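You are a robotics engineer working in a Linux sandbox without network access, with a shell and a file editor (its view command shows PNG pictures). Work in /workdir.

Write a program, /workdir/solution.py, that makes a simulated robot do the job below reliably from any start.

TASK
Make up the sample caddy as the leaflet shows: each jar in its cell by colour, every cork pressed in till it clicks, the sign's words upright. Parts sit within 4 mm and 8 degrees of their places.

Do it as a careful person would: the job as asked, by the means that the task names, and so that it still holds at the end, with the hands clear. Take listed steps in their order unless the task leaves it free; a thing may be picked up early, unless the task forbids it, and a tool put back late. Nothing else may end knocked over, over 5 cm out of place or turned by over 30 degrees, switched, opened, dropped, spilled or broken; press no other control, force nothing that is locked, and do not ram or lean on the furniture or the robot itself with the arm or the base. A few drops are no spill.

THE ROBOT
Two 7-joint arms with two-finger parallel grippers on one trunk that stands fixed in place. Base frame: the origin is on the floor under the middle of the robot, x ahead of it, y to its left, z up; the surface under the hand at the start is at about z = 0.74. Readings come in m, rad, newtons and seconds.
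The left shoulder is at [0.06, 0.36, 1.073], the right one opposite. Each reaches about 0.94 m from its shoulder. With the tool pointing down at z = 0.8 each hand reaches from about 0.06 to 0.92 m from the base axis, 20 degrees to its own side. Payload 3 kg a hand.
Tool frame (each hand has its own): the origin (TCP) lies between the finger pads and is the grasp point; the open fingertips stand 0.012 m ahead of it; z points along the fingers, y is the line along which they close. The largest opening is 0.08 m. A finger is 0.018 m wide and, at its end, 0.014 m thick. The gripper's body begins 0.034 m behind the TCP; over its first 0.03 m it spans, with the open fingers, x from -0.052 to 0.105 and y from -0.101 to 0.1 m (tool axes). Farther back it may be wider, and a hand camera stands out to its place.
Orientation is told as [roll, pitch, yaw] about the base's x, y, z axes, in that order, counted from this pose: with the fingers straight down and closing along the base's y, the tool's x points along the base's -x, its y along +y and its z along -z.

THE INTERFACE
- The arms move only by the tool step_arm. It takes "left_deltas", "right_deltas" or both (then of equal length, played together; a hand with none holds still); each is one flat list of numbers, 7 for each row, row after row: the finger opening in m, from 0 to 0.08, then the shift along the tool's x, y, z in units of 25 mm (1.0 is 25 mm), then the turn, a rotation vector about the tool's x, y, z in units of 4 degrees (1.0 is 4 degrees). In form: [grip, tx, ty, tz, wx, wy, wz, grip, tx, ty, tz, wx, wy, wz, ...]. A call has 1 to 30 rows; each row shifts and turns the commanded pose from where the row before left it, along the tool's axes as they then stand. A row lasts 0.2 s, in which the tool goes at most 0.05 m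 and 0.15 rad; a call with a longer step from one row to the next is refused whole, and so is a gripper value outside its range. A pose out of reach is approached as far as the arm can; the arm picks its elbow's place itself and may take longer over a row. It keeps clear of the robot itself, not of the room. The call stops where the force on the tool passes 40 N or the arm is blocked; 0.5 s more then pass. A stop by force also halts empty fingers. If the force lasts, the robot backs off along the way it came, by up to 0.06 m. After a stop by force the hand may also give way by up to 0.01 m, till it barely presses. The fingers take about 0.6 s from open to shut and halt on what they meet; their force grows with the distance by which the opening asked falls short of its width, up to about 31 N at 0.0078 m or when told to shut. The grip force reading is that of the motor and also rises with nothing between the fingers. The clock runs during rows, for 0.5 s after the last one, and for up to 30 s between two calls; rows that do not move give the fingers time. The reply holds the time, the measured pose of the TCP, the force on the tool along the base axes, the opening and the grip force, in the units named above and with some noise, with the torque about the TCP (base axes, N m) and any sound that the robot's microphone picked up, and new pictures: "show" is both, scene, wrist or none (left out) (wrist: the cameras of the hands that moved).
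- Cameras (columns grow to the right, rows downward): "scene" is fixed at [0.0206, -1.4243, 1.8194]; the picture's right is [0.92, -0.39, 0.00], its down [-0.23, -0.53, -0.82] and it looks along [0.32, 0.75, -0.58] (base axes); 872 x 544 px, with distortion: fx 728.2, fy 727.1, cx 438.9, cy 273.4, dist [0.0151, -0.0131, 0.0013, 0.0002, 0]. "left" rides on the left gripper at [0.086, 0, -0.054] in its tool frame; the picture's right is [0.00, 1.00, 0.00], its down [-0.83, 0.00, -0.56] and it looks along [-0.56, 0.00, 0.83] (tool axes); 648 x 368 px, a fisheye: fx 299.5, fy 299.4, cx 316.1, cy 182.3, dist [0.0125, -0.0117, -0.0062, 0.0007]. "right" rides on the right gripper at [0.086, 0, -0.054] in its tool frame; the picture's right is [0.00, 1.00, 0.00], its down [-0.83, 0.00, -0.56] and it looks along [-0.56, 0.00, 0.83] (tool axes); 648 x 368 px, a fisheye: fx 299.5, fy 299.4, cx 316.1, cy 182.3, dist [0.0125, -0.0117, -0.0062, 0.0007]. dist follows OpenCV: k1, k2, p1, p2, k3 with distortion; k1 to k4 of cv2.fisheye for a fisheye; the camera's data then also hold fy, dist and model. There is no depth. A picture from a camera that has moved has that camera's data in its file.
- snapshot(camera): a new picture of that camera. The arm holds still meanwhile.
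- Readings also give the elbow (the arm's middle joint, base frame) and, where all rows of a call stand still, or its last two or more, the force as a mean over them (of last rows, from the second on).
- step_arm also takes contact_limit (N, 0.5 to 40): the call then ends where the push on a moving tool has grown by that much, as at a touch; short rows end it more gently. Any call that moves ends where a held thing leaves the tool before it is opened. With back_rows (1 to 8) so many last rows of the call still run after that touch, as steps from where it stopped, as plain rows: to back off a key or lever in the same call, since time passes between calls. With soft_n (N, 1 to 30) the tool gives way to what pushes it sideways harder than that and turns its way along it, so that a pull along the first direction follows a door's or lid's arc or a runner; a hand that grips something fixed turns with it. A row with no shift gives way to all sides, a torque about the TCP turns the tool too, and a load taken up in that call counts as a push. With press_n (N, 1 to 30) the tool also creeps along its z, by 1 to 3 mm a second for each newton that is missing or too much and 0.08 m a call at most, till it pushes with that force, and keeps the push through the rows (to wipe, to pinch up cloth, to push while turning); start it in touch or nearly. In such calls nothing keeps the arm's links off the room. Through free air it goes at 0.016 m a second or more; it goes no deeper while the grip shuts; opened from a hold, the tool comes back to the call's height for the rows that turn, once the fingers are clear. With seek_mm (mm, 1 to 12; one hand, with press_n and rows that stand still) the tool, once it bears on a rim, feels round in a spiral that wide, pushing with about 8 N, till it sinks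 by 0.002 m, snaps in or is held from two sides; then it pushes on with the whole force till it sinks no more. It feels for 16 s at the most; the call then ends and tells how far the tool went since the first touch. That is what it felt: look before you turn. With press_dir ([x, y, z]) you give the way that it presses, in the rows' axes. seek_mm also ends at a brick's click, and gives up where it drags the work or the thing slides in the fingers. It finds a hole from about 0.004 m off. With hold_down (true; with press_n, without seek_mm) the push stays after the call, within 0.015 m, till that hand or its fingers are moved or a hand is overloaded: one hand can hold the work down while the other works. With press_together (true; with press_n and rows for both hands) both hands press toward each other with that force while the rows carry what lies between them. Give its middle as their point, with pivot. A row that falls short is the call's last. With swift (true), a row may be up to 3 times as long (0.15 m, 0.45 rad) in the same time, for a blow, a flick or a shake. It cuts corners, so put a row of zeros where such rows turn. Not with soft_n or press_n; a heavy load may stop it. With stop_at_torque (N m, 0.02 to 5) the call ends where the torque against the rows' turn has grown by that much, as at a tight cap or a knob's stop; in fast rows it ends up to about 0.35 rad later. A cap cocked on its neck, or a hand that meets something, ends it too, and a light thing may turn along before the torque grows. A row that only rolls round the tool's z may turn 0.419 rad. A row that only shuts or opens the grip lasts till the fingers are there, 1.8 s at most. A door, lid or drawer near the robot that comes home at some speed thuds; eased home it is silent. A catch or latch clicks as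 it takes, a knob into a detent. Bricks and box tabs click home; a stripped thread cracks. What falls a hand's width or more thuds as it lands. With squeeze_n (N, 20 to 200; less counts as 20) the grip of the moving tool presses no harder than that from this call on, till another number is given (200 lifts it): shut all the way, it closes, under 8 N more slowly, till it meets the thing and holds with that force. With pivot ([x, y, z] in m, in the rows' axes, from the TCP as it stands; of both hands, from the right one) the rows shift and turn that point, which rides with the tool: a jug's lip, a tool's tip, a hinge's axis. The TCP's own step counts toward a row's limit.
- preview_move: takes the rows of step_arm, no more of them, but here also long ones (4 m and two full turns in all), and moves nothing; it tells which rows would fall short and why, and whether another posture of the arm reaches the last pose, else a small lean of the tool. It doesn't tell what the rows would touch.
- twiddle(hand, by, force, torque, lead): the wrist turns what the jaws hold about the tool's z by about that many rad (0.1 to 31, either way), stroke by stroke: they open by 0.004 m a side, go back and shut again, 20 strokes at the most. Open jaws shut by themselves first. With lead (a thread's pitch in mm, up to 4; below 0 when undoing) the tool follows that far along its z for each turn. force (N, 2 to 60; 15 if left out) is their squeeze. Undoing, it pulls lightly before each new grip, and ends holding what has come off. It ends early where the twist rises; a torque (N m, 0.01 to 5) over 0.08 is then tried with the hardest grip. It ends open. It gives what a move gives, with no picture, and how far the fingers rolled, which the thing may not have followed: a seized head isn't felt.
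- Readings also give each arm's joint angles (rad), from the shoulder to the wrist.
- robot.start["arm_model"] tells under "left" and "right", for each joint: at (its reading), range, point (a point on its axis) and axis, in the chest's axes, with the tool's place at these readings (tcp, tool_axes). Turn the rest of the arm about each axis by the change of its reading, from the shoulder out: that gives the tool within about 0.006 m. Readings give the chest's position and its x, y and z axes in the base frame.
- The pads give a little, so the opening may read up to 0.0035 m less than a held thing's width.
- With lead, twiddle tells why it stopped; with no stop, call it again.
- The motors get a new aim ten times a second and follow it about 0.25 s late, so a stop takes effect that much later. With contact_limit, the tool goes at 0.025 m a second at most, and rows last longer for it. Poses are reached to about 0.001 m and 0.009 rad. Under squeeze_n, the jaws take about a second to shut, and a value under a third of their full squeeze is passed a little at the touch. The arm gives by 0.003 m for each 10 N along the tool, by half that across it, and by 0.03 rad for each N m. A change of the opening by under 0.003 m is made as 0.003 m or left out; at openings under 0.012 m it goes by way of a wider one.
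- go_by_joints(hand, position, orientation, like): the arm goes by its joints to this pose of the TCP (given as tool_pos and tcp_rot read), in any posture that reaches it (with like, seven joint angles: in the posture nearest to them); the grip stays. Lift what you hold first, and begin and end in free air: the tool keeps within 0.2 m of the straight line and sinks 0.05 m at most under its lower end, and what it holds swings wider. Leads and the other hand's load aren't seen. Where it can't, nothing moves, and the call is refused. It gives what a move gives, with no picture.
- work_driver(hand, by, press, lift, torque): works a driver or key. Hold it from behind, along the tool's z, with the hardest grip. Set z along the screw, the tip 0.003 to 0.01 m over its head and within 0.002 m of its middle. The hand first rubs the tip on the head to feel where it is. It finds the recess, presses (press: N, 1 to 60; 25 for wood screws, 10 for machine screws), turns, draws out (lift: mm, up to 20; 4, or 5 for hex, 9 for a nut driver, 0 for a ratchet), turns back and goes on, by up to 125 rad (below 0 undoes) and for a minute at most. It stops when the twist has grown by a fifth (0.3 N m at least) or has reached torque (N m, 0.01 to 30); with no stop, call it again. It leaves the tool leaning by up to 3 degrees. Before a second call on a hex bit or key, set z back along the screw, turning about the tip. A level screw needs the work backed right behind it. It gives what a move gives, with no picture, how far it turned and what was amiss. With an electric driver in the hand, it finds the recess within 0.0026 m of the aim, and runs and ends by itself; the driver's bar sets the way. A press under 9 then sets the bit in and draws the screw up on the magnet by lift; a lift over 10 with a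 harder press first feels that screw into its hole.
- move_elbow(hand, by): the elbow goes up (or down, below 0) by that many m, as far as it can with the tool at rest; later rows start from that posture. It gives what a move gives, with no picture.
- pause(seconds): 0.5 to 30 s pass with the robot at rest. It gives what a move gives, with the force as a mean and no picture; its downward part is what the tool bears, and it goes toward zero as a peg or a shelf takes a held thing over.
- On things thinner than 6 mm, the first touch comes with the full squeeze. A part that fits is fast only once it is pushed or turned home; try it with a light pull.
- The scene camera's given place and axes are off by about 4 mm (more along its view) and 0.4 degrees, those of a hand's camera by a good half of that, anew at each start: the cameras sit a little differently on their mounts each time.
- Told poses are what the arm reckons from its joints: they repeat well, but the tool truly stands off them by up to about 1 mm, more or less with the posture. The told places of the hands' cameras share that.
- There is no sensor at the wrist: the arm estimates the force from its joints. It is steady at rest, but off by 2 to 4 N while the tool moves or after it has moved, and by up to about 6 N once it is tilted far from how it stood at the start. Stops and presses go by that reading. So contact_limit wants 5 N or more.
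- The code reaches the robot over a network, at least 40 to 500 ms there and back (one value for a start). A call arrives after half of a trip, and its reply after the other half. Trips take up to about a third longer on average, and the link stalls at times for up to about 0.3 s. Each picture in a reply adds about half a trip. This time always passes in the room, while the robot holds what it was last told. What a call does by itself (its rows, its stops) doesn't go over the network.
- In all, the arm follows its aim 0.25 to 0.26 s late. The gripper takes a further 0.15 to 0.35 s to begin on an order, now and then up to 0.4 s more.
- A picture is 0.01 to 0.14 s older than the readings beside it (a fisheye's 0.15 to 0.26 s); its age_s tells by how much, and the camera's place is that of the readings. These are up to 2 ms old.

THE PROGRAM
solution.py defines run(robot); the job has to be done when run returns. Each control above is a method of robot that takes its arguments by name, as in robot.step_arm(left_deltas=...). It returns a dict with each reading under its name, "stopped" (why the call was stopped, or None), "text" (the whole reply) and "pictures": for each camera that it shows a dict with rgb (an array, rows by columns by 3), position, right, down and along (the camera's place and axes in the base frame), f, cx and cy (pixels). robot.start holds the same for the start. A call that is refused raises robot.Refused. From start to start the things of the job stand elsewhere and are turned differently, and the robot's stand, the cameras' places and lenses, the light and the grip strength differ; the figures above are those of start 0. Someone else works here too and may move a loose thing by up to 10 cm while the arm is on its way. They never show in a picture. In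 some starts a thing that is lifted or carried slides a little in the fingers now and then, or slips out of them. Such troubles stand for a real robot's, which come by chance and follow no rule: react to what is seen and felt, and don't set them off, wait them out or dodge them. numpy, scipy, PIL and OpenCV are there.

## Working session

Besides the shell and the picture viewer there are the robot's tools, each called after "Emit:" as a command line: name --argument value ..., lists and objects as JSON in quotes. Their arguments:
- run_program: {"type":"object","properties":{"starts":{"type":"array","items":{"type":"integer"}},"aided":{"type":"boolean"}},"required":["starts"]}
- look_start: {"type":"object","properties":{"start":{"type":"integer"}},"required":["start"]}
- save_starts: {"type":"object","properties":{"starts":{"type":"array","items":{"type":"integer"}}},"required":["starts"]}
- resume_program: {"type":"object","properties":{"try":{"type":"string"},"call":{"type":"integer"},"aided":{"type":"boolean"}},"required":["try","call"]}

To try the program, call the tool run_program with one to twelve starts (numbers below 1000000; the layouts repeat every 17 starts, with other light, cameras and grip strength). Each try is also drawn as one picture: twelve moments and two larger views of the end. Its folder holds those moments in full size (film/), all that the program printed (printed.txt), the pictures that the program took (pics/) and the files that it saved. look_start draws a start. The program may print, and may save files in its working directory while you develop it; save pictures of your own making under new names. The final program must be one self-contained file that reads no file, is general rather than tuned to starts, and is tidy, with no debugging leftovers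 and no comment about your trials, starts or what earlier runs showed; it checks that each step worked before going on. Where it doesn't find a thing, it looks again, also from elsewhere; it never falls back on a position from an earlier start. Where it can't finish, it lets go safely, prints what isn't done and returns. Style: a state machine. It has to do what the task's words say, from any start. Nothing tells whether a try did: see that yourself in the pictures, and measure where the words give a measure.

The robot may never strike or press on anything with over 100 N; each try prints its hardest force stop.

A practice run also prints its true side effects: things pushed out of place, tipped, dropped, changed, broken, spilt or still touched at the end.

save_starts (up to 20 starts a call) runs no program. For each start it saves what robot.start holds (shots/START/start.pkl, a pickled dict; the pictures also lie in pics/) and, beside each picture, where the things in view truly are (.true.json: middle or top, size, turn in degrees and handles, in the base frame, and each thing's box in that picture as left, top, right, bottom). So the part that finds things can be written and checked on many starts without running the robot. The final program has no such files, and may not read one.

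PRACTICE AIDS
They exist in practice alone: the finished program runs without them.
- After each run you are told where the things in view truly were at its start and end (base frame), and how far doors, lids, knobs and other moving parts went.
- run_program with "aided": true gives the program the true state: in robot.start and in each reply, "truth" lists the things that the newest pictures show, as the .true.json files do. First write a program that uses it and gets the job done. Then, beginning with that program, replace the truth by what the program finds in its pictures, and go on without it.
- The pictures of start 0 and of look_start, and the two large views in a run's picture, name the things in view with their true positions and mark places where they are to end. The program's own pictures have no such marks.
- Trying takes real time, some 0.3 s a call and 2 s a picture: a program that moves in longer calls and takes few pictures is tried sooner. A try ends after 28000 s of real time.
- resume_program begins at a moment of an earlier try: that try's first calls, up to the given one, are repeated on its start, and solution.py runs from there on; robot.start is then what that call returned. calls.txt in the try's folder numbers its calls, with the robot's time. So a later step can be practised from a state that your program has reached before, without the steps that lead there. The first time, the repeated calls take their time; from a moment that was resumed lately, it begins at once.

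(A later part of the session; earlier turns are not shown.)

```bash
cd /workdir; cat src/i_worker.py
```

```text
# ------------------------------------------------------------------ skills

class Worker:
    """The moves, looks and grips that the job is made of."""

    def __init__(self, robot):
        self.rig, self.scene = Rig(robot), Scene()
        self.left, self.right = self.rig.arms
        self.rack_grips = 0

    # ---- moving about

    def fixtures(self, *leaving_out):
        """All that a hand could run into, but for the other hand."""
        return self.scene.room + [(JAR_BOARD, pose) for pose in self.scene.boards] + self.scene.bodies(*leaving_out)

    def obstacles(self, arm):
        return self.fixtures(arm.load) + [self.rig.other(arm).hand]

    def arch(self, arm, target, floors):
        """A route up, across and down, no higher than the things in between ask for."""
        obstacles = self.obstacles(arm)
        for floor in floors:
            tops = [moved(pose, Z * max(0, floor - lowest(arm.bodies(pose)))) for pose in (arm.aim, target)]
            room = [min(gap(body, obstacles) for body in arm.bodies(pose)) for pose in tops[:1] + arm.way(tops, 0.02)]
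            if min(room) >= min(0.02, room[0] - 0.002, room[-1] - 0.002):
                break
        return tops + [target]

    def route(self, arm, target):
        """A free route to a pose; the elbow is first swung round if that eases the way."""
        obstacles = self.obstacles(arm)
        route = self.arch(arm, target, (0.80, 0.845, 0.89, 0.925))
        strain = arm.strain(route, obstacles)
        if strain > 0.2:
            high = self.arch(arm, target, (0.89, 0.925))
            eased, swivel = min((arm.strain(high, obstacles, each) + 0.05 * abs(each), each) for each in SWIVELS)
            if eased < strain - 0.15:
                arm.go(high[0])
                arm.swivel_to(swivel)
                route, strain = high[1:], eased
        if strain > 1:
            raise Trouble(f"the {arm.side} arm has no free way")
        return route

    def fly(self, arm, target, look=False):
        return arm.go(*self.route(arm, target), look=look)

    def park(self, arm):
        spot = tool_pose((0.47, 0.41 * arm.outward - 0.04, 1.02), -60 * arm.outward)
        if np.linalg.norm(origin(arm.aim) - origin(spot)) > 0.03:
            self.fly(arm, spot)

    def make_room(self, arm):
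        self.park(self.rig.other(arm))

    # ---- looking

    def viewpoint(self, arm, point, yaws, distance, steeps=(27, 40, 52, 10, -10)):
        """A free pose within reach from which the arm's camera has the point well in view, or None."""
        obstacles, blockers = self.obstacles(arm), [self.rig.other(arm).hand]
        around = point + grid((0.04, 0.04, 0), 0.02)
        for farther, steep, yaw, aside in itertools.product((0, 0.04, 0.08, 0.13, 0.2), steeps, yaws, (0, 25, -25)):
            pose = looking_at(point, yaw, distance + farther, steep)
            eye = frame(origin(pose @ arm.camera_in_tool))
            pose = eye @ turn(Z, aside) @ inverse(eye) @ pose
            if (arm.reaches(pose) and arm.stretch(pose) < 0.70 and origin(pose)[2] < 1.09
                    and arm.imagined_view(pose, blockers).shows(around).mean() > 0.75
                    and min(gap(body, obstacles) for body in arm.bodies(pose)) > 0.03 and arm.fits(pose, obstacles)):
                return pose
        return None

    def look_at(self, arm, point, yaws=(0, 30, -30), distance=0.2):
        """A look at a point, toward one of the given headings or else toward any."""
        for headings in (yaws, range(0, 360, 30)):
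            pose = self.viewpoint(arm, point, headings, distance)
            if pose is not None:
                return self.fly(arm, pose, look=True)
        raise Trouble(f"the {arm.side} hand finds no place to look from")

    def look_about(self, arm, point, distance=0.27):
        """Two looks at a point from different sides."""
        toward = heading(point - arm.shoulder)
        return [view for side in (-1, 1)
                for view in self.look_at(arm, point, [toward + side * off for off in (40, 25, 10, 70)], distance)]

    def look_over(self, manner):
        """Both cameras sweep the table, in one of several manners."""
        near, far, height, yaw, lean = SWEEPS[manner % len(SWEEPS)]
        views = []
        for x, y in ((near, 0.12), (far, 0.12), (far, 0.40), (near, 0.40)):
            targets = {self.left: tool_pose((x, y, height), yaw, lean, 180 + yaw),
                       self.right: tool_pose((x, y - 0.54, height), yaw, lean, 180 + yaw)}
            views += self.rig.travel({arm: self.route(arm, pose) for arm, pose in targets.items()}, look=True)
        return views

    def look_over_side(self, arm, manner):
        """One camera sweeps its own side and the middle, from lower down."""
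        near, far, height, yaw, lean = SWEEPS[manner % len(SWEEPS)]
        arm.opening = 0.08
        return [view for x, y in ((near, 0.02), (far, 0.02), (far + 0.04, 0.36), (near, 0.36))
                for view in self.fly(arm, tool_pose((x, y * arm.outward, height - 0.04), yaw, lean, 180 + yaw), True)]

    def watch(self, arm, part):
        """A look from the idle hand, if it is free to, at a part over the caddy; tied to the caddy's place."""
        watcher, caddy = self.rig.other(arm), self.scene.caddy
        normal = heading(part.pose[:3, 1])
        yaws = [yaw for yaw in (normal + off for off in (-45, 45, 135, -135, -30, 30, -60, 60))
                if math.sin(math.radians(yaw)) * watcher.outward < 0]
        yaws.sort(key=lambda yaw: math.cos(math.radians(yaw)) < 0)
        pose = None if watcher.load else self.viewpoint(watcher, apply(part.pose, (0, 0, 0.01)), yaws, 0.22, (52, 40))
        if pose is None:
            return []
        view, = self.fly(watcher, pose, look=True)
        others = self.scene.near(caddy)
        seen = settle(CADDY, caddy.pose, [view], 0.005, others=others)[1]
        seen = fit(CADDY, seen, [view], np.array([0.001] * 3 + [0.1] * 3), others=others)
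        view.camera = caddy.pose @ inverse(seen) @ view.camera
        return [view]

    # ---- taking

    def can_grasp(self, arm, grasp, opening, thing, least=0.002):
        obstacles = self.fixtures(thing, arm.load)
        return (arm.reaches(grasp, backed(grasp), moved(grasp, 0.04 * Z))
                and all(gap(arm.bodies(backed(grasp, back), opening)[0], obstacles) > least for back in (0, 0.02, 0.05))
                and arm.fits(grasp, obstacles))

    def close_on(self, arm, thing, grasp, widths):
        """Goes from nearby onto the grasp and shuts the fingers."""
        opening = arm.opening
        arm.go(backed(grasp, 0.03))
        there = arm.creep(grasp)
        if there:
            arm.jaws(0.0)
        if not there or not widths[0] < arm.width < widths[1]:
            arm.jaws(opening)
            arm.go(backed(arm.aim))
            raise thing.missed("did not come between the fingers")
        hold = inverse(arm.pose) @ thing.pose
        arm.take(thing, centred_hold(thing.shape, hold) if isinstance(thing, Part) else hold)

    def take_from_rack(self, thing, grip, widths):
        arm, scene = self.right, self.scene
        arm.opening = 0.032
        scene.see_rack(self.look_at(arm, origin(thing.pose @ grip)))
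        scene.see_rack(self.fly(arm, backed(thing.pose @ grip), look=True))
        self.close_on(arm, thing, thing.pose @ grip, widths)

    def draw_out(self, arm, height):
        arm.load.in_rack = None
        if not arm.creep(moved(arm.aim, height * Z), 15):
            raise Trouble(f"the {arm.load.name} does not come free")

    def slide_rack(self, spots):
        """Slides the rack from spot to spot, by its front divider if that is in it, or else by a rail."""
        arm, scene, rack = self.right, self.scene, self.scene.rack
        self.free(arm)
        if scene.dividers[1].in_rack is not None:
            self.take_from_rack(scene.dividers[1], face_grip((0, 0, 0.033), 180), PLATE_WIDTHS)
        else:
            holds = [face_grip((x, y, 0.0135), 180) for x in (0, 0.05, -0.05) for y in (-0.135, -0.09)]
            holds = [grip for grip in holds if self.can_grasp(arm, rack.pose @ grip, 0.032, rack)] or holds
            self.rack_grips += 1
            self.take_from_rack(rack, holds[(self.rack_grips - 1) % len(holds)], (0.012, 0.022))
            self.rack_grips -= 1
        arm.take(rack, inverse(arm.pose) @ rack.pose)
        slid = all(arm.creep(moved(arm.aim, (spot - origin(rack.pose)) * (1, 1, 0)), 20) for spot in spots)
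        scene.set_rack(levelled(rack.pose, BOARD))
        arm.release(0.032)
        scene.see_rack(arm.go(backed(arm.aim), look=True))
        if not slid or np.linalg.norm(origin(rack.pose) - spots[-1]) > 0.015:
            raise Trouble("the rack does not slide")

    def way_for_rack(self, arm, thing):
        """Spots along which the rack can slide, so that a hand gets at a thing that lies on it or by it; or None."""
        scene, start = self.scene, self.scene.rack.pose
        aboard = scene.on_rack(thing)
        others = [(JAR_BOARD, pose) for pose in scene.boards]
        others += [each.body for each in (scene.caddy, scene.leaflet, *scene.jars.values(), *scene.loose_corks, thing)
                   if each.sure and not scene.on_rack(each)]
        least = [min(0.003, gap(scene.rack.body, [other]) - 0.001) for other in others]
        shifts = [(x, y) for x in (0, -0.04, -0.05, -0.07, -0.10, -0.14) for y in np.arange(-4, 5) * 0.04]
        shifts.sort(key=lambda each: math.hypot(each[0] + 0.08 * aboard, each[1]))
        try:
            scene.set_rack(moved(start, -Z))
            grip, opening = (None, None) if aboard else self.any_grip(arm, thing)
            for x, y in (each for each in shifts if (each[0] if aboard else any(each) and grip is not None)):
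                trail = [origin(start) + y * Y, origin(start) + (x, y, 0)]
                swept = [placed(start, spot) for leg in zip([origin(start)] + trail, trail) for spot in np.linspace(*leg, 6)]
                scene.set_rack(swept[-1])
                if (apply(swept[-1], RACK.skin)[:, 1].min() > scene.area[2] - 0.03
                        and all(gap((RACK, pose), [other]) > room for pose in swept for other, room in zip(others, least))
                        and (aboard or self.can_grasp(arm, thing.pose @ grip, opening, thing, 0.005))):
                    return trail
        finally:
            scene.set_rack(start)
        return None

    def any_grip(self, arm, thing):
        return self.round_grip(arm, thing) or self.cramped_grip(arm, thing) or (None, None)

    def round_grip(self, arm, thing, must_stand=False):
        """The plainest (grip, opening) that takes a jar or a cork, or None; at best one that can stand it up."""
        shape, pose = thing.body
        grips = [grip for grip in round_grips(shape, pose) if arm.stretch(pose @ grip) < 0.705 and arm.reaches(pose @ grip)]
        if angle(pose[:3, 2], Z) < 40:
            usual = -45 * arm.outward
            grips.sort(key=lambda grip: angle(grip[:3, 2], -Z) + 0.04 * abs(wrapped(heading(-(pose @ grip)[:3, 0]) - usual)))
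        standing = [grip for grip in grips if can_stand(shape, grip)]
        for group, least in itertools.product([standing] + [grips] * (not must_stand), (0.005, 0.002)):
            for grip in group:
                if self.can_grasp(arm, pose @ grip, width_in(shape, grip) + 0.016, thing, least):
                    return grip, width_in(shape, grip) + 0.016
        return None

    def cramped_grip(self, arm, thing):
        """A (grip, opening) for a thing that is far off or hemmed in: the likeliest grips of each kind are bent to fit."""
        (shape, pose), obstacles = thing.body, self.fixtures(thing)

        def cost(changes, plain):
            grip = bent_grip(plain, changes)
            room = gap(arm.bodies(pose @ grip, width_in(shape, grip) + 0.009)[0], obstacles)
            return (0.0005 * changes @ changes - min(room, 0.007) + 200 * max(0, arm.stretch(pose @ grip) - 0.708) ** 2
                    + 0.0005 * max(0, abs(arm.wrist_turn(pose @ grip)) - 140))

        kinds = collections.defaultdict(list)
        for plain, tip, skew in itertools.product(round_grips(shape, pose), (0.7, -0.7), (0.7, -0.7)):
            changes = np.array([tip, 0, skew, 0, 1])
            if arm.stretch(pose @ bent_grip(plain, changes)) < 0.725:
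                kinds[by_its_ends(plain), arm.wrist_turn(pose @ plain) > 0].append((changes, plain))
        trials = [trial for kind in kinds.values() for trial in sorted(kind, key=lambda trial: cost(*trial))[:3]]
        trials = [(minimize(cost, changes, (plain,), "Powell", bounds=[(-1, 1)] * 5,
                            options=dict(xtol=0.1, ftol=0.02, maxfev=160)).x, plain) for changes, plain in trials]
        for changes, plain in sorted(trials, key=lambda trial: cost(*trial)):
            grip = bent_grip(plain, changes)
            if self.can_grasp(arm, pose @ grip, width_in(shape, grip) + 0.009, thing):
                return grip, width_in(shape, grip) + 0.009
        return None

    def take_round(self, arm, thing):
        """Measures a jar or a cork from close by, if need be from two sides, and takes it."""
        views = []
        for _ in range(4):
            grip, opening = self.any_grip(arm, thing)
            if grip is None:
                break
            before, arm.opening = thing.pose, 0.08
            views = views[-1:] + self.fly(arm, backed(thing.pose @ grip), look=True)
            if not self.scene.see_round(thing, views) and len(views) < 2:
                toward = heading(-arm.aim[:3, 0])
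                views += self.look_at(arm, thing.centre, [toward + off for off in (60, -60, 40, -40, 20, -20, 0)], 0.17)
                self.scene.see_round(thing, views)
                continue
            thing.pose = spun_like(thing.pose, before)
            if (angle(thing.pose[:3, 2], before[:3, 2]) < 12
                    and self.can_grasp(arm, thing.pose @ grip, opening, thing, 0.0)):
                arm.opening = opening
                self.close_on(arm, thing, thing.pose @ grip, (0.017, opening - 0.006))
                return
        raise thing.missed("offers no grip")

    def pass_sign(self, taker):
        """Hands the sign over; it stays in whichever hand is idle until its turn comes."""
        giver, sign = self.rig.other(taker), self.scene.sign
        self.park(taker)
        self.fly(giver, shift(0.46, 0, 0.90) @ turn(Z, -90) @ inverse(giver.hold))
        taker.opening = 0.03
        views = self.look_at(taker, sign.centre, [-yaw * taker.outward for yaw in (45, 30, 60)])
        poses = [giver.pose @ turn(Y, swing) @ giver.hold for swing in range(-20, 21, 2)]
        pose = search(SIGN, poses, views, grid((0.002, 0.012, 0.012), 0.002))[1]
        pose = fit(SIGN, pose, views, np.array([0.002, 0.003, 0.003, 2, 0.3, 0.3]))
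        if match(SIGN, pose, views)[0] < 0.35:
            raise Trouble("the sign is not seen in the hand")
        giver.take(sign, inverse(giver.pose) @ pose)
        grasp = pose @ usual_grip(SIGN, taker.outward)
        taker.go(backed(grasp, 0.1))
        self.close_on(taker, sign, grasp, PLATE_WIDTHS)
        giver.release(0.03)
        giver.go(backed(giver.aim))

    def free(self, arm):
        """Makes an arm ready for work."""
        if arm.load is self.scene.sign:
            self.pass_sign(self.rig.other(arm))
        self.make_room(arm)

    # ---- putting

    def spare_spots(self, arm, thing, room):
        """A few spots of bare table for a thing, on the arm's side."""
        spots = free_spots(self.scene.overview, (0.32, 0.66, -0.55, 0.55), (room, room), (0.45, 0.27 * arm.outward))
        for shape, pose in self.scene.bodies(thing):
            spots = spots[shape.distance(apply(inverse(pose), spots)) > room + 0.025]
        return spots[::25][:5]

    def set_down(self, arm):
        """Sets the load down on a free spot: upright or nearly so if the hand can get it there, or else lying."""
        thing = arm.load
        obstacles = self.obstacles(arm)
        for tilt, spot in itertools.product(STANDING_TILTS + (90, 105, 120), self.spare_spots(arm, thing, 0.035)):
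            tool = setting_pose(thing.shape, arm.hold, tilt)
            for pose in sorted((frame(spot) @ turn(Z, yaw) @ tool for yaw in range(0, 360, 30)), key=arm.effort):
                if (arm.reaches(pose, backed(pose)) and gap(arm.bodies(pose, arm.width + 0.012)[0], obstacles) > 0.003
                        and arm.fits(pose, obstacles) and (tilt < 45 or self.can_right(arm, pose @ arm.hold))):
                    self.fly(arm, moved(pose, 0.015 * Z))
                    arm.creep(moved(pose, -0.001 * Z), 6)
                    arm.release(arm.width + 0.012)
                    arm.go(backed(arm.aim, 0.07))
                    thing.seen_at(frame(spot) if tilt < 45 else thing.pose)
                    return
        raise Trouble(f"there is no place to set the {thing.name} down")

    def can_right(self, arm, pose):
        """Whether the load, if it is round and laid down like this, can then be taken so as to stand it up."""
        shape = arm.load.shape
        return (shape not in (JAR, CORK) or angle(pose[:3, 2], Z) > 100
                or self.round_grip(arm, Thing(arm.load.name, shape, pose), must_stand=True) is not None)

    def seat_of(self, arm, part):
        """The part's seat in the caddy, or None; a round part is turned so that the hand has the most room."""
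        if part.shape is SPOON and abs(arm.hold[1, 0]) > 0.7:
            seats = [part.seat @ turn(Z, spin) for spin in (0, 180, 20, -20, 160, -160, 45, -45, 135, -135, 90, -90)]
            return next((seat for seat in seats if self.can_grasp(
                arm, self.scene.caddy.pose @ seat @ inverse(arm.hold), 0.02, part, 0.0)), None)
        if part.shape not in (JAR, CORK):
            return part.seat
        if angle(arm.hold[:3, 2], -Z) > 25:
            return None
        obstacles = self.fixtures(part, self.scene.jars[part.colour])
        options = []
        for spin in range(0, 360, 15):
            seat = part.seat @ turn(Z, spin)
            tool = self.scene.caddy.pose @ seat @ inverse(arm.hold)
            if arm.reaches(tool, moved(tool, 0.06 * Z)):
                room = gap(arm.bodies(tool, arm.width + 0.008)[0], obstacles)
                if room > -0.001:
                    options.append((0.0003 * arm.effort(tool) - min(room, 0.003), spin, seat, tool))
        return next((seat for _, _, seat, tool in sorted(options) if arm.fits(tool, obstacles)), None)

    def square_up(self, arm, part):
        """Presses a divider on the caddy's rim, which rights it if it has swung in the fingers and shows how it is held."""
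        x, y = CAVITY_MIDDLE
        spot = (x, CAVITY_Y[1] + 0.008) if part.shape is LONG_DIVIDER else (CAVITY_X[1] + 0.012, y)
        on_rim = self.scene.caddy.pose @ placed(part.seat, (*spot, CADDY_TOP)) @ inverse(arm.hold)
        self.scene.see_caddy(self.fly(arm, moved(on_rim, 0.03 * Z), look=True))
        arm.creep(moved(on_rim, -0.006 * Z), 8)
        arm.press(12, [arm.aim] * 8)
        arm.take(part, inverse(arm.pose) @ levelled(part.pose, TABLE + CADDY_TOP))

    def hover(self, arm, part, seat):
        """Holds the part over its seat, measures it and the caddy, and gives the tool's pose with the part home."""
        scene = self.scene
        views = self.fly(arm, scene.caddy.pose @ shift(0, 0, part.entry + 0.03) @ seat @ inverse(arm.hold), look=True)
        scene.see_caddy(views)
        if part is scene.sign:
            views += self.watch(arm, part)
        arm.take(part, inverse(arm.pose) @ scene.see_load(arm, views))
        return scene.caddy.pose @ seat @ inverse(arm.hold)

    def line_up(self, arm, pose):
        """Comes down to just over a pose, in steps that each make up for the last one's miss."""
        for above in (0.015, 0.010, 0.006):
            arm.steer(moved(pose, above * Z))

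    def start_in_slot(self, arm, part, home):
        """Starts a plate in its slot: one corner first, then along to the slot's end, then level."""
        end = np.sign(origin(inverse(arm.hold))[0]) * part.shape.length / 2
        on_rim = moved(home, part.entry * Z) @ arm.hold

        def tool(along, aside, depth, tilt):
            corner = shift(end + np.sign(end) * along, aside, -depth)
            return on_rim @ corner @ turn(Y, np.sign(end) * tilt) @ shift(-end, 0, 0) @ inverse(arm.hold)

        self.line_up(arm, tool(-0.004, 0, 0, 5))
        for aside in np.array([0, 6, -6, 12, -12, 3, -3, 9, -9, 18, -18, 15, -15]) / 1e4:
            arm.steer(tool(-0.004, aside, -0.002, 5))
            if arm.creep(moved(arm.aim, -0.008 * Z), 6, 0.0012):
                break
            arm.go(moved(arm.aim, origin(tool(-0.004, aside, -0.005, 5)) - origin(arm.pose)))
        else:
            raise Trouble(f"the {part.name} does not find its slot")
        found = inverse(tool(-0.004, aside, 0.006, 5)) @ arm.aim
        for tilt in (5, 2.5, 0):
            arm.creep(tool(0.0012, aside, 0.006, tilt) @ found, 12, 0.002)

    def sink(self, arm, part, home):
        """Lowers the held part toward its seat, and feels for the way in if it stops short."""
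        def height():
            return origin(arm.pose)[2] - origin(home)[2]

        deepest, enough = DEPTHS[part.shape]
        arm.creep(moved(arm.aim, Z * (deepest - height())), 6)
        if part.shape in DIVIDERS and height() > part.entry + 0.003:
            raise Trouble(f"the {part.name} has slid in the fingers")
        if height() > enough:
            arm.press(9, [arm.aim] * 2, seek_mm=2 if part.shape in DIVIDERS else 3)
        if height() > enough:
            raise Trouble(f"the {part.name} does not go in")

    def tamp(self, arm, part, force):
        """Presses on a part's top with shut fingers; gives the top's height over its due one."""
        def on_top():
            top = apply(self.scene.caddy.pose @ part.seat, (0, 0, part.shape.height))
            return tool_pose(top + FINGERTIPS * Z, heading(-arm.aim[:3, 0]))

        self.scene.see_caddy(self.fly(arm, moved(on_top(), Z * 0.035), look=True))
        over = on_top()
        arm.jaws(0.0)
        arm.creep(moved(over, Z * -0.003), 6)
        arm.press(force, [arm.aim] * 8)
        if part.shape is CORK and not self.rig.clicked:
            arm.creep(moved(arm.aim, Z * -0.006), 10)
        height = origin(arm.pose)[2] - origin(over)[2]
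        arm.go(moved(arm.aim, Z * 0.05))
        return height
```

```bash
cd /workdir; for f in dev/build.sh dev/hook.py dev/drop.py dev/x5.py dev/x4.py dev/fal.py dev/t75.py dev/ed.py /tmp/e1.py; do echo "=== $f"; cat $f; done
```

```text
=== dev/build.sh
#!/bin/bash
cd /workdir; cat src/[a-z]_*.py > solution.py
if [ "$1" != final ]; then cat dev/rec.py >> solution.py; grep -v -e '^sys.path.insert' -e '^from rec import' dev/hook.py >> solution.py; fi
if [ -n "$2" ]; then cat $2 >> solution.py; fi
python3 -m py_compile solution.py && wc -l solution.py
=== dev/hook.py
# ---- dev hook (appended to the program while developing)
import sys, os, time, traceback
sys.path.insert(0,'/workdir/dev')
from rec import Rec
_RESUME=None; _LOG=[None]; _T0=time.process_time(); _J=[None]
def log(*a):
    j=_J[0]; r=j.rig.robot if j else None
    s='[%3d %5.1f c%.0f] '%(getattr(r,'n',0), j.rig.reply['time_s'] if j else 0, time.process_time()-_T0)+' '.join(str(x) for x in a)
    _LOG[0].write(s+'\n'); _LOG[0].flush()
def _f(v,n=1): return '['+' '.join('%.*f'%(n,x) for x in np.ravel(v))+']'
def _p(P): return 'None' if P is None else _f(origin(P)*1000)+' tilt %.1f yaw %.1f'%(angle(P[:3,2],Z),heading(P[:,0]))
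def _true(thing):
    j=_J[0]; key={'caddy':'caddy','jar':'jar','cork':'cork','spoon':'spoon','sign':'sign','divider':'divider'}
    k=[v for kk,v in key.items() if kk in thing.name.split(' of ')[0]]
    tr=[t for t in j.rig.reply.get('truth',[]) if k and k[0] in t['name']]
    if not tr: return ''
    t=min(tr,key=lambda t:np.linalg.norm(thing.centre-t['centre'])); d=(thing.centre-t['centre'])*1000
    return ' | vs truth %s tilt %s yaw %s'%(_f(d),t['tilt'],t['yaw']) if np.linalg.norm(d)<40 else ''
def _now():
    j=_J[0]; p=j.part
    if p is None or p.shape in (JAR,CORK) or p.in_rack is not None or p.stage is not Stage.LOOSE: return ''
    tr=[t for t in j.rig.reply.get('truth',[]) if p.name.split()[-1] in t['name']]
    if not tr: return ''
    t=min(tr,key=lambda t:np.linalg.norm(p.centre-t['centre'])); return ' | true %s tilt %s yaw %s'%(_f(np.array(t['centre'])*1000,0),t['tilt'],t['yaw'])
def _wrap(owner,name,after=None,before=None):
    f=getattr(owner,name) if not isinstance(owner,dict) else owner[name]
    def g(*a,**k):
        c=before(*a,**k) if before else None
        r=f(*a,**k)
        if after: after(r,c,*a,**k)
        return r
    if isinstance(owner,dict): owner[name]=g
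    else: setattr(owner,name,g)
def _play(r,c,rig,ways,look=False,**o):
    t=rig.reply; ex=[l for l in t['text'].split('\n') if not l.startswith(('time_s','left_','right_','chest','left joints','right joints','pictures','stops so far'))]
    for arm,w in ways.items():
        log('  play',arm.side[0],len(w),'L' if look else '',{k:v for k,v in o.items() if k!='press_dir'} or '',_f(origin(arm.pose)*1000),'err',_f((origin(arm.pose)-origin(arm.aim))*1000),_f(np.degrees(rotation_vector(arm.pose[:3,:3]@arm.aim[:3,:3].T)),2),'w %.1f'%(arm.width*1000),'F',t[arm.side+'_ft_force'],'j3 %.1f'%arm.joints[2],_true(arm.load) if arm.load else _now())
    ex=[l[:110].replace('the force on the tool changed by as much as was asked;','TOUCH').split(' the commanded pose')[0] for l in ex if l]
    if ex: log('    TEXT',ex)
_wrap(Rig,'play',_play)
_wrap(globals(),'settle',lambda r,c,shape,pose,*a,**k: None if isinstance(shape,Figure) else log('    settle %.2f'%r[0],_p(r[1]),'moved',_f((origin(r[1])-origin(pose))*1000)))
_wrap(globals(),'find_round',lambda r,c,*a,**k: log('    round %.2f'%r[0],_p(r[1])))
_wrap(globals(),'fit_mount',lambda r,c,*a,**k: log('    mount',_f(origin(r[0])*1000,2),_f(np.degrees(rotation_vector(r[0][:3,:3])),2),_p(r[1])))
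_wrap(globals(),'find_corks',lambda r,c,*a,**k: [log('    cork %.2f'%s,_p(P)) for s,P in r])
def _sl(r,c,j,arm,views,*a,**k):
    d=inverse(c); h=inverse(arm.pose)@r; t=Thing(arm.load.name,arm.load.shape,r); log('  see_load',len(views),t.name,'score %.2f'%match(*t.body,views,others=j.near(arm.load))[0],'slid',_f((apply(h,t.shape.centre)-apply(c,t.shape.centre))*1000),_f(np.degrees(rotation_vector((h@d)[:3,:3]))),_true(t),'| was',_true(arm.load)[11:])
_wrap(Scene,'see_load',_sl,lambda j,arm,*a,**k: arm.hold)
_wrap(Scene,'see_round',lambda r,c,j,t,*a,**k: log('  see_round',t.name,r,_p(t.pose),_true(t)))
_wrap(Job,'cramped_grip',lambda r,c,j,arm,t: log('  cramped',r and ('lean %.0f>%.0f st %.3f open %.0f ends %d'%(angle((t.pose@r[0])[:3,2],-Z),heading((t.pose@r[0])[:3,2]),arm.stretch(t.pose@r[0]),r[1]*1000,by_its_ends(r[0])))))
_wrap(Job,'way_for_rack',lambda r,c,j,*a: log('  way_for_rack',r and _f((r[-1]-origin(j.scene.rack.pose))*1000)))
_wrap(Scene,'see_caddy',lambda r,c,j,*a,**k: log('  see_caddy',_true(j.caddy)))
_wrap(Arm,'swivel_to',lambda r,c,a,s: log('  swivel',a.side,'%.2f -> %.2f got %.2f'%(c,s,a.joints[2]),_f((origin(a.pose)-origin(a.aim))*1000)),lambda a,s:a.joints[2])
_wrap(Scene,'see_fallen',lambda r,c,j,t,*a,**k: log('  see_fallen',t.name,'centre',_f(t.centre*1000),'lean %.0f x-heading %.0f top-heading %.0f'%(angle(t.pose[:3,2],Z),heading(t.pose[:3,0]),heading(t.pose[:3,2])),_true(t)))
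_wrap(globals(),'find_fallen',lambda r,c,shape,*a,**k: [log('    fallen %.2f'%s,_f(apply(P,shape.centre)*1000),'lean %.0f x %.0f'%(angle(P[:3,2],Z),heading(P[:3,0]))) for s,P in sorted(r,key=lambda e:-e[0])[:3]])
for _n in ('scoop','carry','slide','take_standing','pinch','take_fallen'):
    _wrap(Job,_n,lambda r,c,*a,_n=_n,**k: log('  <',_n,r))
for _n in ('tamp','pass_sign','sink','watch','start_in_slot','square_up','set_down','slide_rack'):
    if hasattr(Job,_n): _wrap(Job,_n,lambda r,c,*a,_n=_n,**k: log('  <',_n,r if _n=='tamp' else ''),lambda *a,_n=_n,**k: log('  >',_n))
for _s in State:
    _n=_s.name.lower()
    if hasattr(Job,_n) and _n!='choose': _wrap(Job,_n,None,lambda j,_n=_n: log('==',_n,j.part.name if j.part else ''))
Job.TIME_LIMIT=1700
_ti=Trouble.__init__
def _tinit(s,*a): log('TROUBLE',*a); _ti(s,*a)
Trouble.__init__=_tinit
def run(robot,logfile='log.txt'):
    _LOG[0]=open(logfile,'w')
    j=Job(Rec(robot,_RESUME) if logfile=='log.txt' else robot); _J[0]=j
    try: j.run()
    except Exception:
        log(traceback.format_exc()); print('EXC',traceback.format_exc().splitlines()[-1][:200])
    log('END')
=== dev/drop.py
# ---- dev: forced drops.  _DROPS: {part name: rows of free flight after the grip at which it falls}
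_DROPS={}; _flown=collections.Counter()
_play0=Rig.play
def _let_fall(rig,arm,way):
    log('  FORCED DROP',arm.load.name,len(way))
    rows=arm.rows(way)
    for k in range(max(0,len(way)-2),len(way)): rows[7*k]=0.012
    thing=arm.load; del _DROPS[thing.name]
    rig.call(rig.robot.step_arm,{arm:way},**{arm.side+'_deltas':rows})
    _play0(rig,{arm:[arm.aim]})
def _play_drop(rig,ways,look=False,**o):
    for arm,way in ways.items():
        if arm.load and arm.load.name in _DROPS and not o and len(way)>3:
            left=_DROPS[arm.load.name]-_flown[arm.load.name]; _flown[arm.load.name]+=len(way)
            if left<=len(way): _let_fall(rig,arm,way[:min(30,max(1,left))])
    return _play0(rig,ways,look,**o)
Rig.play=_play_drop
def _rng(robot): return np.random.default_rng(int(abs(robot.start['left_tool_pos'][0]*1e4+robot.start['pictures']['left']['f']*1e3)))
=== dev/x5.py
# ---- dev: the real state machine from a moment at which things have fallen
def _from(robot,run,call,lost,skip_round=True):
    _LOG[0]=open('log.txt','w'); now=robot.start
    rec=Rec(robot,('/workdir/runs/'+run,call)); j=Job(rec); _J[0]=j; s=j.scene
    j.survey(); j.bring_caddy(); j.calibrate(); j.fetch_rack()
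    rec._old=[]; rec.n=call; j.rig.reply=now; log('---- resumed',rec.diverged)
    for arm in j.rig.arms: arm.aim=arm.pose
    for part,spot in lost(s):
        part.in_rack=None; part.pose=centred(part.shape,part.pose,np.r_[spot,0]); part.sure=False
    if skip_round: j.given_up|=set(s.corks)|set(s.jars.values())
    return j
def _go(j,state=None):
    state=state or State.CHOOSE
    try:
        while state is not State.END:
            try: state=getattr(j,state.name.lower())()
            except Trouble as t: state=j.after(t,state)
            if j.rig.reply['time_s']>_UNTIL: break
            if j.part and state is State.CHOOSE and (j.troubles[State.CHOOSE,j.part]>=_TRIES or j.part.shifts>5) and j.part not in j.given_up: state=State.GIVE_UP
    except Exception: log(traceback.format_exc()); print('EXC',traceback.format_exc().splitlines()[-1][:200])
    log('END')
_TRIES=2
=== dev/x4.py
def run(robot):
    j=_fresh(robot,'019_start120'); s=j.scene
    s.caddy.seen_at(shift(.400,.0175,TABLE)@turn(Z,-90.2)); s.rack.seen_at(shift(.835,-.122,BOARD)@turn(Z,-90))
    for f in (t_pinch,t_sign,t_spoon):
        try: f(j)
        except Exception: log(traceback.format_exc())
def touch(arm,g,axis=Z):
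    arm.go(moved(g,.010*axis)); arm.creep(moved(g,-.003*axis),7,.004); log('touch %.1f'%((origin(arm.pose)-origin(g))[2]*1000))
def t_pinch(j):
    arm=j.right; near=[(.657,-.107,.749)]
    def T(tag): log('  TRUE',tag,_tr(j,'short',near[0]))
    P=shift(.657,-.107,BOARD)@turn(Z,-96)
    g=P@shift(0,0,FINGERTIPS)@turn(Z,180)@turn(Y,180)
    arm.opening=.05; d=moved(g,.003*Z)@turn(Z,90)
    arm.go(moved(arm.aim,.05*Z),moved(d,.1*Z),moved(d,.02*Z),look=True); T('start')
    touch(arm,d); j.rig.play({arm:[arm.aim]*2+arm.way([arm.aim,moved(arm.aim,-.03*X)],.012,.06)},press_n=8); T('dragged')
    g=placed(g,np.r_[_tr(j,'short',near[0])[0][:2],origin(g)[2]]); arm.opening=.048; arm.go(moved(arm.aim,.03*Z),moved(g,.03*Z),look=True); T('left')
    touch(arm,g)
    arm.jaws(0); T('pinched')
    arm.go(moved(arm.aim,.06*Z),look=True); T('lifted')
    if arm.width<.03: return
    C=j.scene.caddy.pose; near[0]=apply(C,(.09,0,.06))
    g=C@shift(.098-.006,0,CADDY_TOP+FINGERTIPS)@turn(Z,90)@turn(Y,180)
    if not arm.reaches(g) or arm.effort(g)>arm.effort(g@turn(Z,180)): g=g@turn(Z,180)
    arm.go(moved(arm.aim,.05*Z),moved(g,.06*Z),moved(g,.02*Z),look=True); T('over caddy')
    touch(arm,g); arm.jaws(.048); arm.go(moved(arm.aim,.06*Z),look=True); T('laid')
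    c=np.array(_tr(j,'short',near[0])[0])
    L=shift(c[0],c[1],TABLE+CADDY_TOP+.0015)@turn(Z,-90.2+90)@turn(X,90)@shift(0,0,-.02)
    log('plate frame',_f(L[:3,1]),_f(L[:3,2]))
    scoop(j,arm,L,.04,50,T)
def scoop(j,arm,L,H,beta,T,w=.03):
    opts=[face_grip((0,0,H-.002),f) for f in (0,180)]
    grip=min(opts,key=lambda q: arm.effort(L@turn(X,-beta)@q)+9*(not arm.reaches(L@turn(X,-beta)@q)))
    G=L@turn(X,-beta)@grip; side=np.sign((G[:3,1])@(L@turn(X,-beta))[:3,1])
    def tool(th,depth,under=0):
        E=apply(L@turn(X,-th),(0,-.0015,H))
        return placed(G,E)@shift(0,side*(w/2-under),depth-FINGERTIPS)
    arm.opening=w; start=tool(0,.008,.003)
    log('lowest %.1f'%(1000*(lowest(arm.bodies(start,w))-TABLE)),'reach',arm.reaches(start),arm.stretch(start))
    arm.go(backed(start,.06),look=True); arm.go(backed(start,.02)); arm.creep(start); T('under')
    end=beta-math.degrees(w/2/H)*.7
    for th in np.linspace(0,end,4)[1:]:
        arm.go(tool(th,.008+.006*th/end),step=.005); T(th)
    arm.go(G,step=.005); T('G'); arm.jaws(0); T('shut')
    arm.go(moved(G,.03*Z),tool_pose(origin(G)+.06*Z,heading(-G[:3,0])),look=True); T('upright'); log('tcp',_f(origin(arm.pose),4))
    up=tool_pose((.55,-.42,.80),heading(-G[:3,0])); arm.go(moved(arm.aim,.05*Z),moved(up,.1*Z),up); arm.jaws(.08); j.park(arm)
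def t_sign(j):
    arm=j.left
    def T(tag): log('  TRUE',tag,_tr(j,'sign'))
    g=tool_pose((.39,.388,TABLE+.003+FINGERTIPS),-60); arm.opening=.06
    arm.go(moved(g,.1*Z),moved(g,.02*Z),look=True); T('start'); touch(arm,g)
    to=tool_pose((.40,.1155+.0575+.03,origin(arm.aim)[2]),0)
    j.rig.play({arm:[arm.aim]*2+arm.way([arm.aim,to],.012,.06)},press_n=8); T('dragged')
    arm.go(moved(arm.aim,.05*Z),look=True); T('left')
    c=np.array(_tr(j,'sign')[0]); H=.115
    S=shift(c[0],.1155,TABLE)
    rho=3
    def tool(back,up): return S@shift(0,back,up)@turn(X,rho)@turn(Z,-90)@turn(Y,180)@shift(.009,0,-FINGERTIPS)
    log('tool x',_f(tool(0,0)[:3,0]),_f(tool(0,0)[:3,2],2),arm.reaches(tool(.14,0)),arm.wrist_turn(tool(.14,0)))
    b=c[1]+.0575-.1155; arm.opening=.06
    j.fly(arm,tool(b+.006,.03)); touch(arm,tool(b+.006,0)); off=inverse(tool(b+.006,0))@arm.aim
    r=H-.003
    arm.go(tool(r,0)@off,step=.004); T('at stop'); log('caddy',_tr(j,'caddy'))
    for th in (5,12,25,40,55,70,85,92,100):
        a=math.radians(th); r=np.interp(th,(0,40,70,85),(H-.003,H-.007,H-.004,H-.002)); back=np.interp(th,(40,70),(0,.004))
        arm.go(tool(r*math.cos(a)+.002*math.sin(a)-back,r*math.sin(a))@off,step=.004,look=th in (25,70,100)); T(th)
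        if th>=12 and abs(_tr(j,'sign')[1]-90)<2: break
    log('caddy',_tr(j,'caddy'))
    arm.go(moved(arm.aim,.05*Z),look=True); T('up'); j.park(arm); T('parked')
def t_spoon(j):
    s=j.scene; sp=s.spoon
    def T(tag): log('  TRUE',tag,_tr(j,'spoon'))
    P=shift(.398,-.128,.745)@turn(Z,-169)@turn(Y,90)@shift(0,0,-.0545); sp.in_rack=None; sp.seen_at(P)
    arm=j.right; g=P@face_grip((-.007,0,.06),0,-90); g=min((g,g@turn(Z,180)),key=lambda q:abs(arm.wrist_turn(q))); arm.opening=.024
    j.fly(arm,moved(g,.05*Z),look=True); touch(arm,g); arm.jaws(0); T('shut'); hold=inverse(arm.pose)@P
    P=shift(.44,-.25,.745)@turn(Z,-100)@turn(Y,90)@shift(0,0,-.0545); g=P@inverse(hold)
    arm.go(moved(arm.aim,.05*Z),moved(g,.05*Z),moved(g,.01*Z),look=True); arm.creep(g,7); arm.jaws(.024); arm.go(moved(arm.aim,.05*Z),look=True); T('moved')
    sp.seen_at(P)
    g=P@face_grip((-.0098,0,.068),0,-45)
    log('reach',[(a.reaches(g),a.stretch(g),a.wrist_turn(g),a.reaches(backed(g))) for a in j.rig.arms])
    arm.opening=.024
    j.fly(arm,moved(g,.08*Z),look=True); T('start'); touch(arm,g); arm.jaws(0); T('shut')
    arm.take(sp,inverse(arm.pose)@P); arm.go(moved(arm.aim,.08*Z),look=True); T('lifted')
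    seats=[sp.seat@turn(Z,a) for a in (90,-90)]
    log([(a.reaches(s.caddy.pose@q@inverse(arm.hold)),a.fits(s.caddy.pose@q@inverse(arm.hold),j.fixtures(sp))) for a in [arm] for q in seats])
    sp.seat=min(seats,key=lambda q:arm.effort(s.caddy.pose@q@inverse(arm.hold))+9*(not arm.reaches(s.caddy.pose@q@inverse(arm.hold))))
    j.arm=arm; j.part=sp; j.insert(); j.check(); T('end')
=== dev/fal.py
exec(open('/workdir/dev/t60.py').read().split("if __name__")[0])
def tpose_of(t,shape,sign=1):
    return shift(*t['centre'])@turn(Z,t['yaw'])@turn(X,sign*t['tilt'])@shift(0,0,-shape.height/2)
def build():
    out=[]
    for c in cases():
        if not c['close']: continue
        wide=pics(c['run'],c['wide']); close=pics(c['run'],c['close']); L=_cache['L']; T={}
        for l in L[:c['close']+1]:
            for t in l[2].get('truth',[]):
                if t['name']=='sample caddy': T['caddy']=t
        first={t['name']:t for l in L[:5] for t in l[2].get('truth',[])}
        log=open('/workdir/runs/'+c['run']+'/log.txt').read().split('DATA '+c['name']+' wide')[0]
        m=[m for m in re.finditer(r'settle [\d.]+ \[(\S+) (\S+) 748.0\] tilt 0.0 yaw (\S+)',log)][-1]
        others=[(CADDY,shift(*T['caddy']['centre'][:2],TABLE)@turn(Z,T['caddy']['yaw'])),(RACK,shift(float(m.group(1))/1e3,float(m.group(2))/1e3,BOARD)@turn(Z,float(m.group(3))))]
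        now=L[c['close']][2]['truth']+L[c['wide']][2]['truth']; seen=[]
        for t in now:
            if 'divider' in t['name'] and t['tilt']<2 and not any(np.linalg.norm(np.subtract(t['centre'],s))<.005 for s in seen+[c['truth']['centre']]):
                sh=LONG_DIVIDER if 'long' in t['name'] else SHORT_DIVIDER; others.append((sh,tpose_of(t,sh))); seen.append(t['centre'])
        def pk(v): return (v.picture,inverse(v.told)@v.camera,v.gains,[(round(1000*2*(s.boxes[3][:,1].max()*-1)),p) for s,p in v.blockers])
        names={CADDY:'CADDY',RACK:'RACK',LONG_DIVIDER:'LONG_DIVIDER',SHORT_DIVIDER:'SHORT_DIVIDER'}
        out.append(dict(c,widev=[pk(v) for v in wide],closev=[pk(v) for v in close],others=[(names[s],p) for s,p in others]))
    pickle.dump(out,open('/workdir/data/fallen.pkl','wb'))
def data():
    for c in pickle.load(open('/workdir/data/fallen.pkl','rb')):
        for k in('widev','closev'): c[k]=[View(p,m,g,[(hand_shape(w),q) for w,q in b]) for p,m,g,b in c[k]]
        c['others']=[(globals()[n],p) for n,p in c['others']]
        c['shape']={'long':LONG_DIVIDER,'firs':SHORT_DIVIDER,'seco':SHORT_DIVIDER,'spoo':SPOON,'sign':SIGN}[c['name'][:4]]
        yield c
def err(c,pose):
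    t=c['truth']; s=c['shape']; d=(apply(pose,s.centre)-t['centre'])*1000
    yaw=heading(pose[:3,0]) if s is not SPOON else heading(pose[:3,2])+90
    return 'd [%5.1f %5.1f %5.1f] tilt %3.0f/%3d yaw %4.1f top>%4.0f'%(*d,angle(pose[:3,2],Z),t['tilt'],wrapped(2*(yaw-t['yaw']))/2,heading(pose[:3,2]))

def more():
    """cases from the resumed try 026"""
    L=load('/workdir/runs/026_start120'); M=mounts_of('026_start120'); out=[]
    rack=shift(.835,-.122,BOARD)@turn(Z,-90)
    for n,spot in ((85,(.39,.388)),(94,(.40,.18)),(101,(.40,.14)),(104,(.40,.09)),(113,(.40,.22)),(106,(.393,.048))):
        vs=[views_of(L[i-62][2],M)[0] for i in (n-1,n)]; T={t['name']:t for i in (n-1,n) for t in L[i-62][2]['truth']}
        others=[('CADDY',shift(.40,.018,TABLE)@turn(Z,-90.3)),('RACK',rack)]
        pk=lambda v:(v.picture,inverse(v.told)@v.camera,v.gains,[(round(1000*2*(s.boxes[3][:,1].max()*-1)),p) for s,p in v.blockers])
        out.append(dict(run='026_%d'%n,name='sign',spot=np.r_[spot,.76],truth=T['header sign'],widev=[pk(v) for v in vs],closev=[pk(v) for v in vs],others=others))
    old=[c for c in pickle.load(open('/workdir/data/fallen.pkl','rb')) if not c['run'].startswith('026')]
    pickle.dump(old+out,open('/workdir/data/fallen.pkl','wb'))
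=== dev/t75.py
exec(open('/workdir/dev/fal.py').read())
if sys.argv[1:]: more()
for i,c in enumerate(data()):
    sh=c['shape']; F=FIGURES[sh]; t=c['truth']
    if sh is SPOON: Ps=[shift(*t['centre'])@turn(Z,t['yaw']+f)@turn(X,t['tilt'])@shift(0,0,-sh.height/2) for f in (0,180)]
    else: Ps=[shift(*t['centre'])@turn(Z,t['yaw']+f)@turn(X,t['tilt'])@shift(0,0,-sh.height/2) for f in (0,180)]
    out=''
    for vs in (c['widev'],c['closev']):
        P=max(Ps,key=lambda P:likeness(F,P,vs,c['others']))
        def m(f,pts):
            pts=apply(P,pts); return np.concatenate([f(v,pts[None])[0,v.shows(pts,c['others'])] for v in vs]+[[0]]).mean()
        col=lambda n:(lambda v,p:v.has_colour(p,n))
        body=F.plain if sh is not SPOON else np.outer(np.linspace(.005,.1,20),Z)
        out+=' | rim %.2f %.2f busy %.2f %.2f white %.2f tan %.2f table %.2f green %.2f'%(*[match(p,P,vs,others=c['others'])[0] for p in F.pieces],m(View.edge_strength,F.marked),m(View.edge_strength,F.plain),m(col('white'),F.marked),m(col('tan'),body),m(col('table'),body),m(col('green'),body))
    print(i,c['run'][-3:],c['name'][:5],t['tilt'],out)
=== dev/ed.py
def sub(f,a,b,n=1):
    f=f if f.startswith('/') else '/workdir/src/'+[x for x in __import__('os').listdir('/workdir/src') if x.startswith(f)][0]
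    s=open(f).read(); assert s.count(a)>=1,(f,a); assert n==0 or s.count(a)==1,('many',f,a); open(f,'w').write(s.replace(a,b))
def between(f,a,b,new):
    f='/workdir/src/'+[x for x in __import__('os').listdir('/workdir/src') if x.startswith(f)][0]
    s=open(f).read(); i=s.index(a); k=s.index(b,i+1); open(f,'w').write(s[:i]+new+s[k:])
=== /tmp/e1.py
_UNTIL=262+700
def run(robot):
    j=_from(robot,'019_start120',83,lambda s:[(s.dividers[0],(.501,-.008)),(s.dividers[1],(.653,-.093)),(s.spoon,(.424,-.081)),(s.sign,(.472,.369))])
    s=j.scene
    s.dividers[0].seen_at(shift(.489,-.019,.7415)@turn(Z,-89)@turn(X,90)@shift(0,0,-.02))
    s.dividers[1].seen_at(shift(.657,-.107,.7495)@turn(Z,-96)@turn(X,90)@shift(0,0,-.02))
    s.spoon.seen_at(shift(.398,-.128,.745)@turn(Z,-79)@turn(X,90)@shift(0,0,-.0545))
    ff=Job.choose
    def ch(j):
        r=ff(j)
        if r is State.RETRIEVE and not getattr(j.part,'_once',0): j.part._once=1; j.part.sure=False; return State.FIND_FALLEN
        if j.part: j.part._once=1
        return r
    Job.choose=ch
    _go(j)
```

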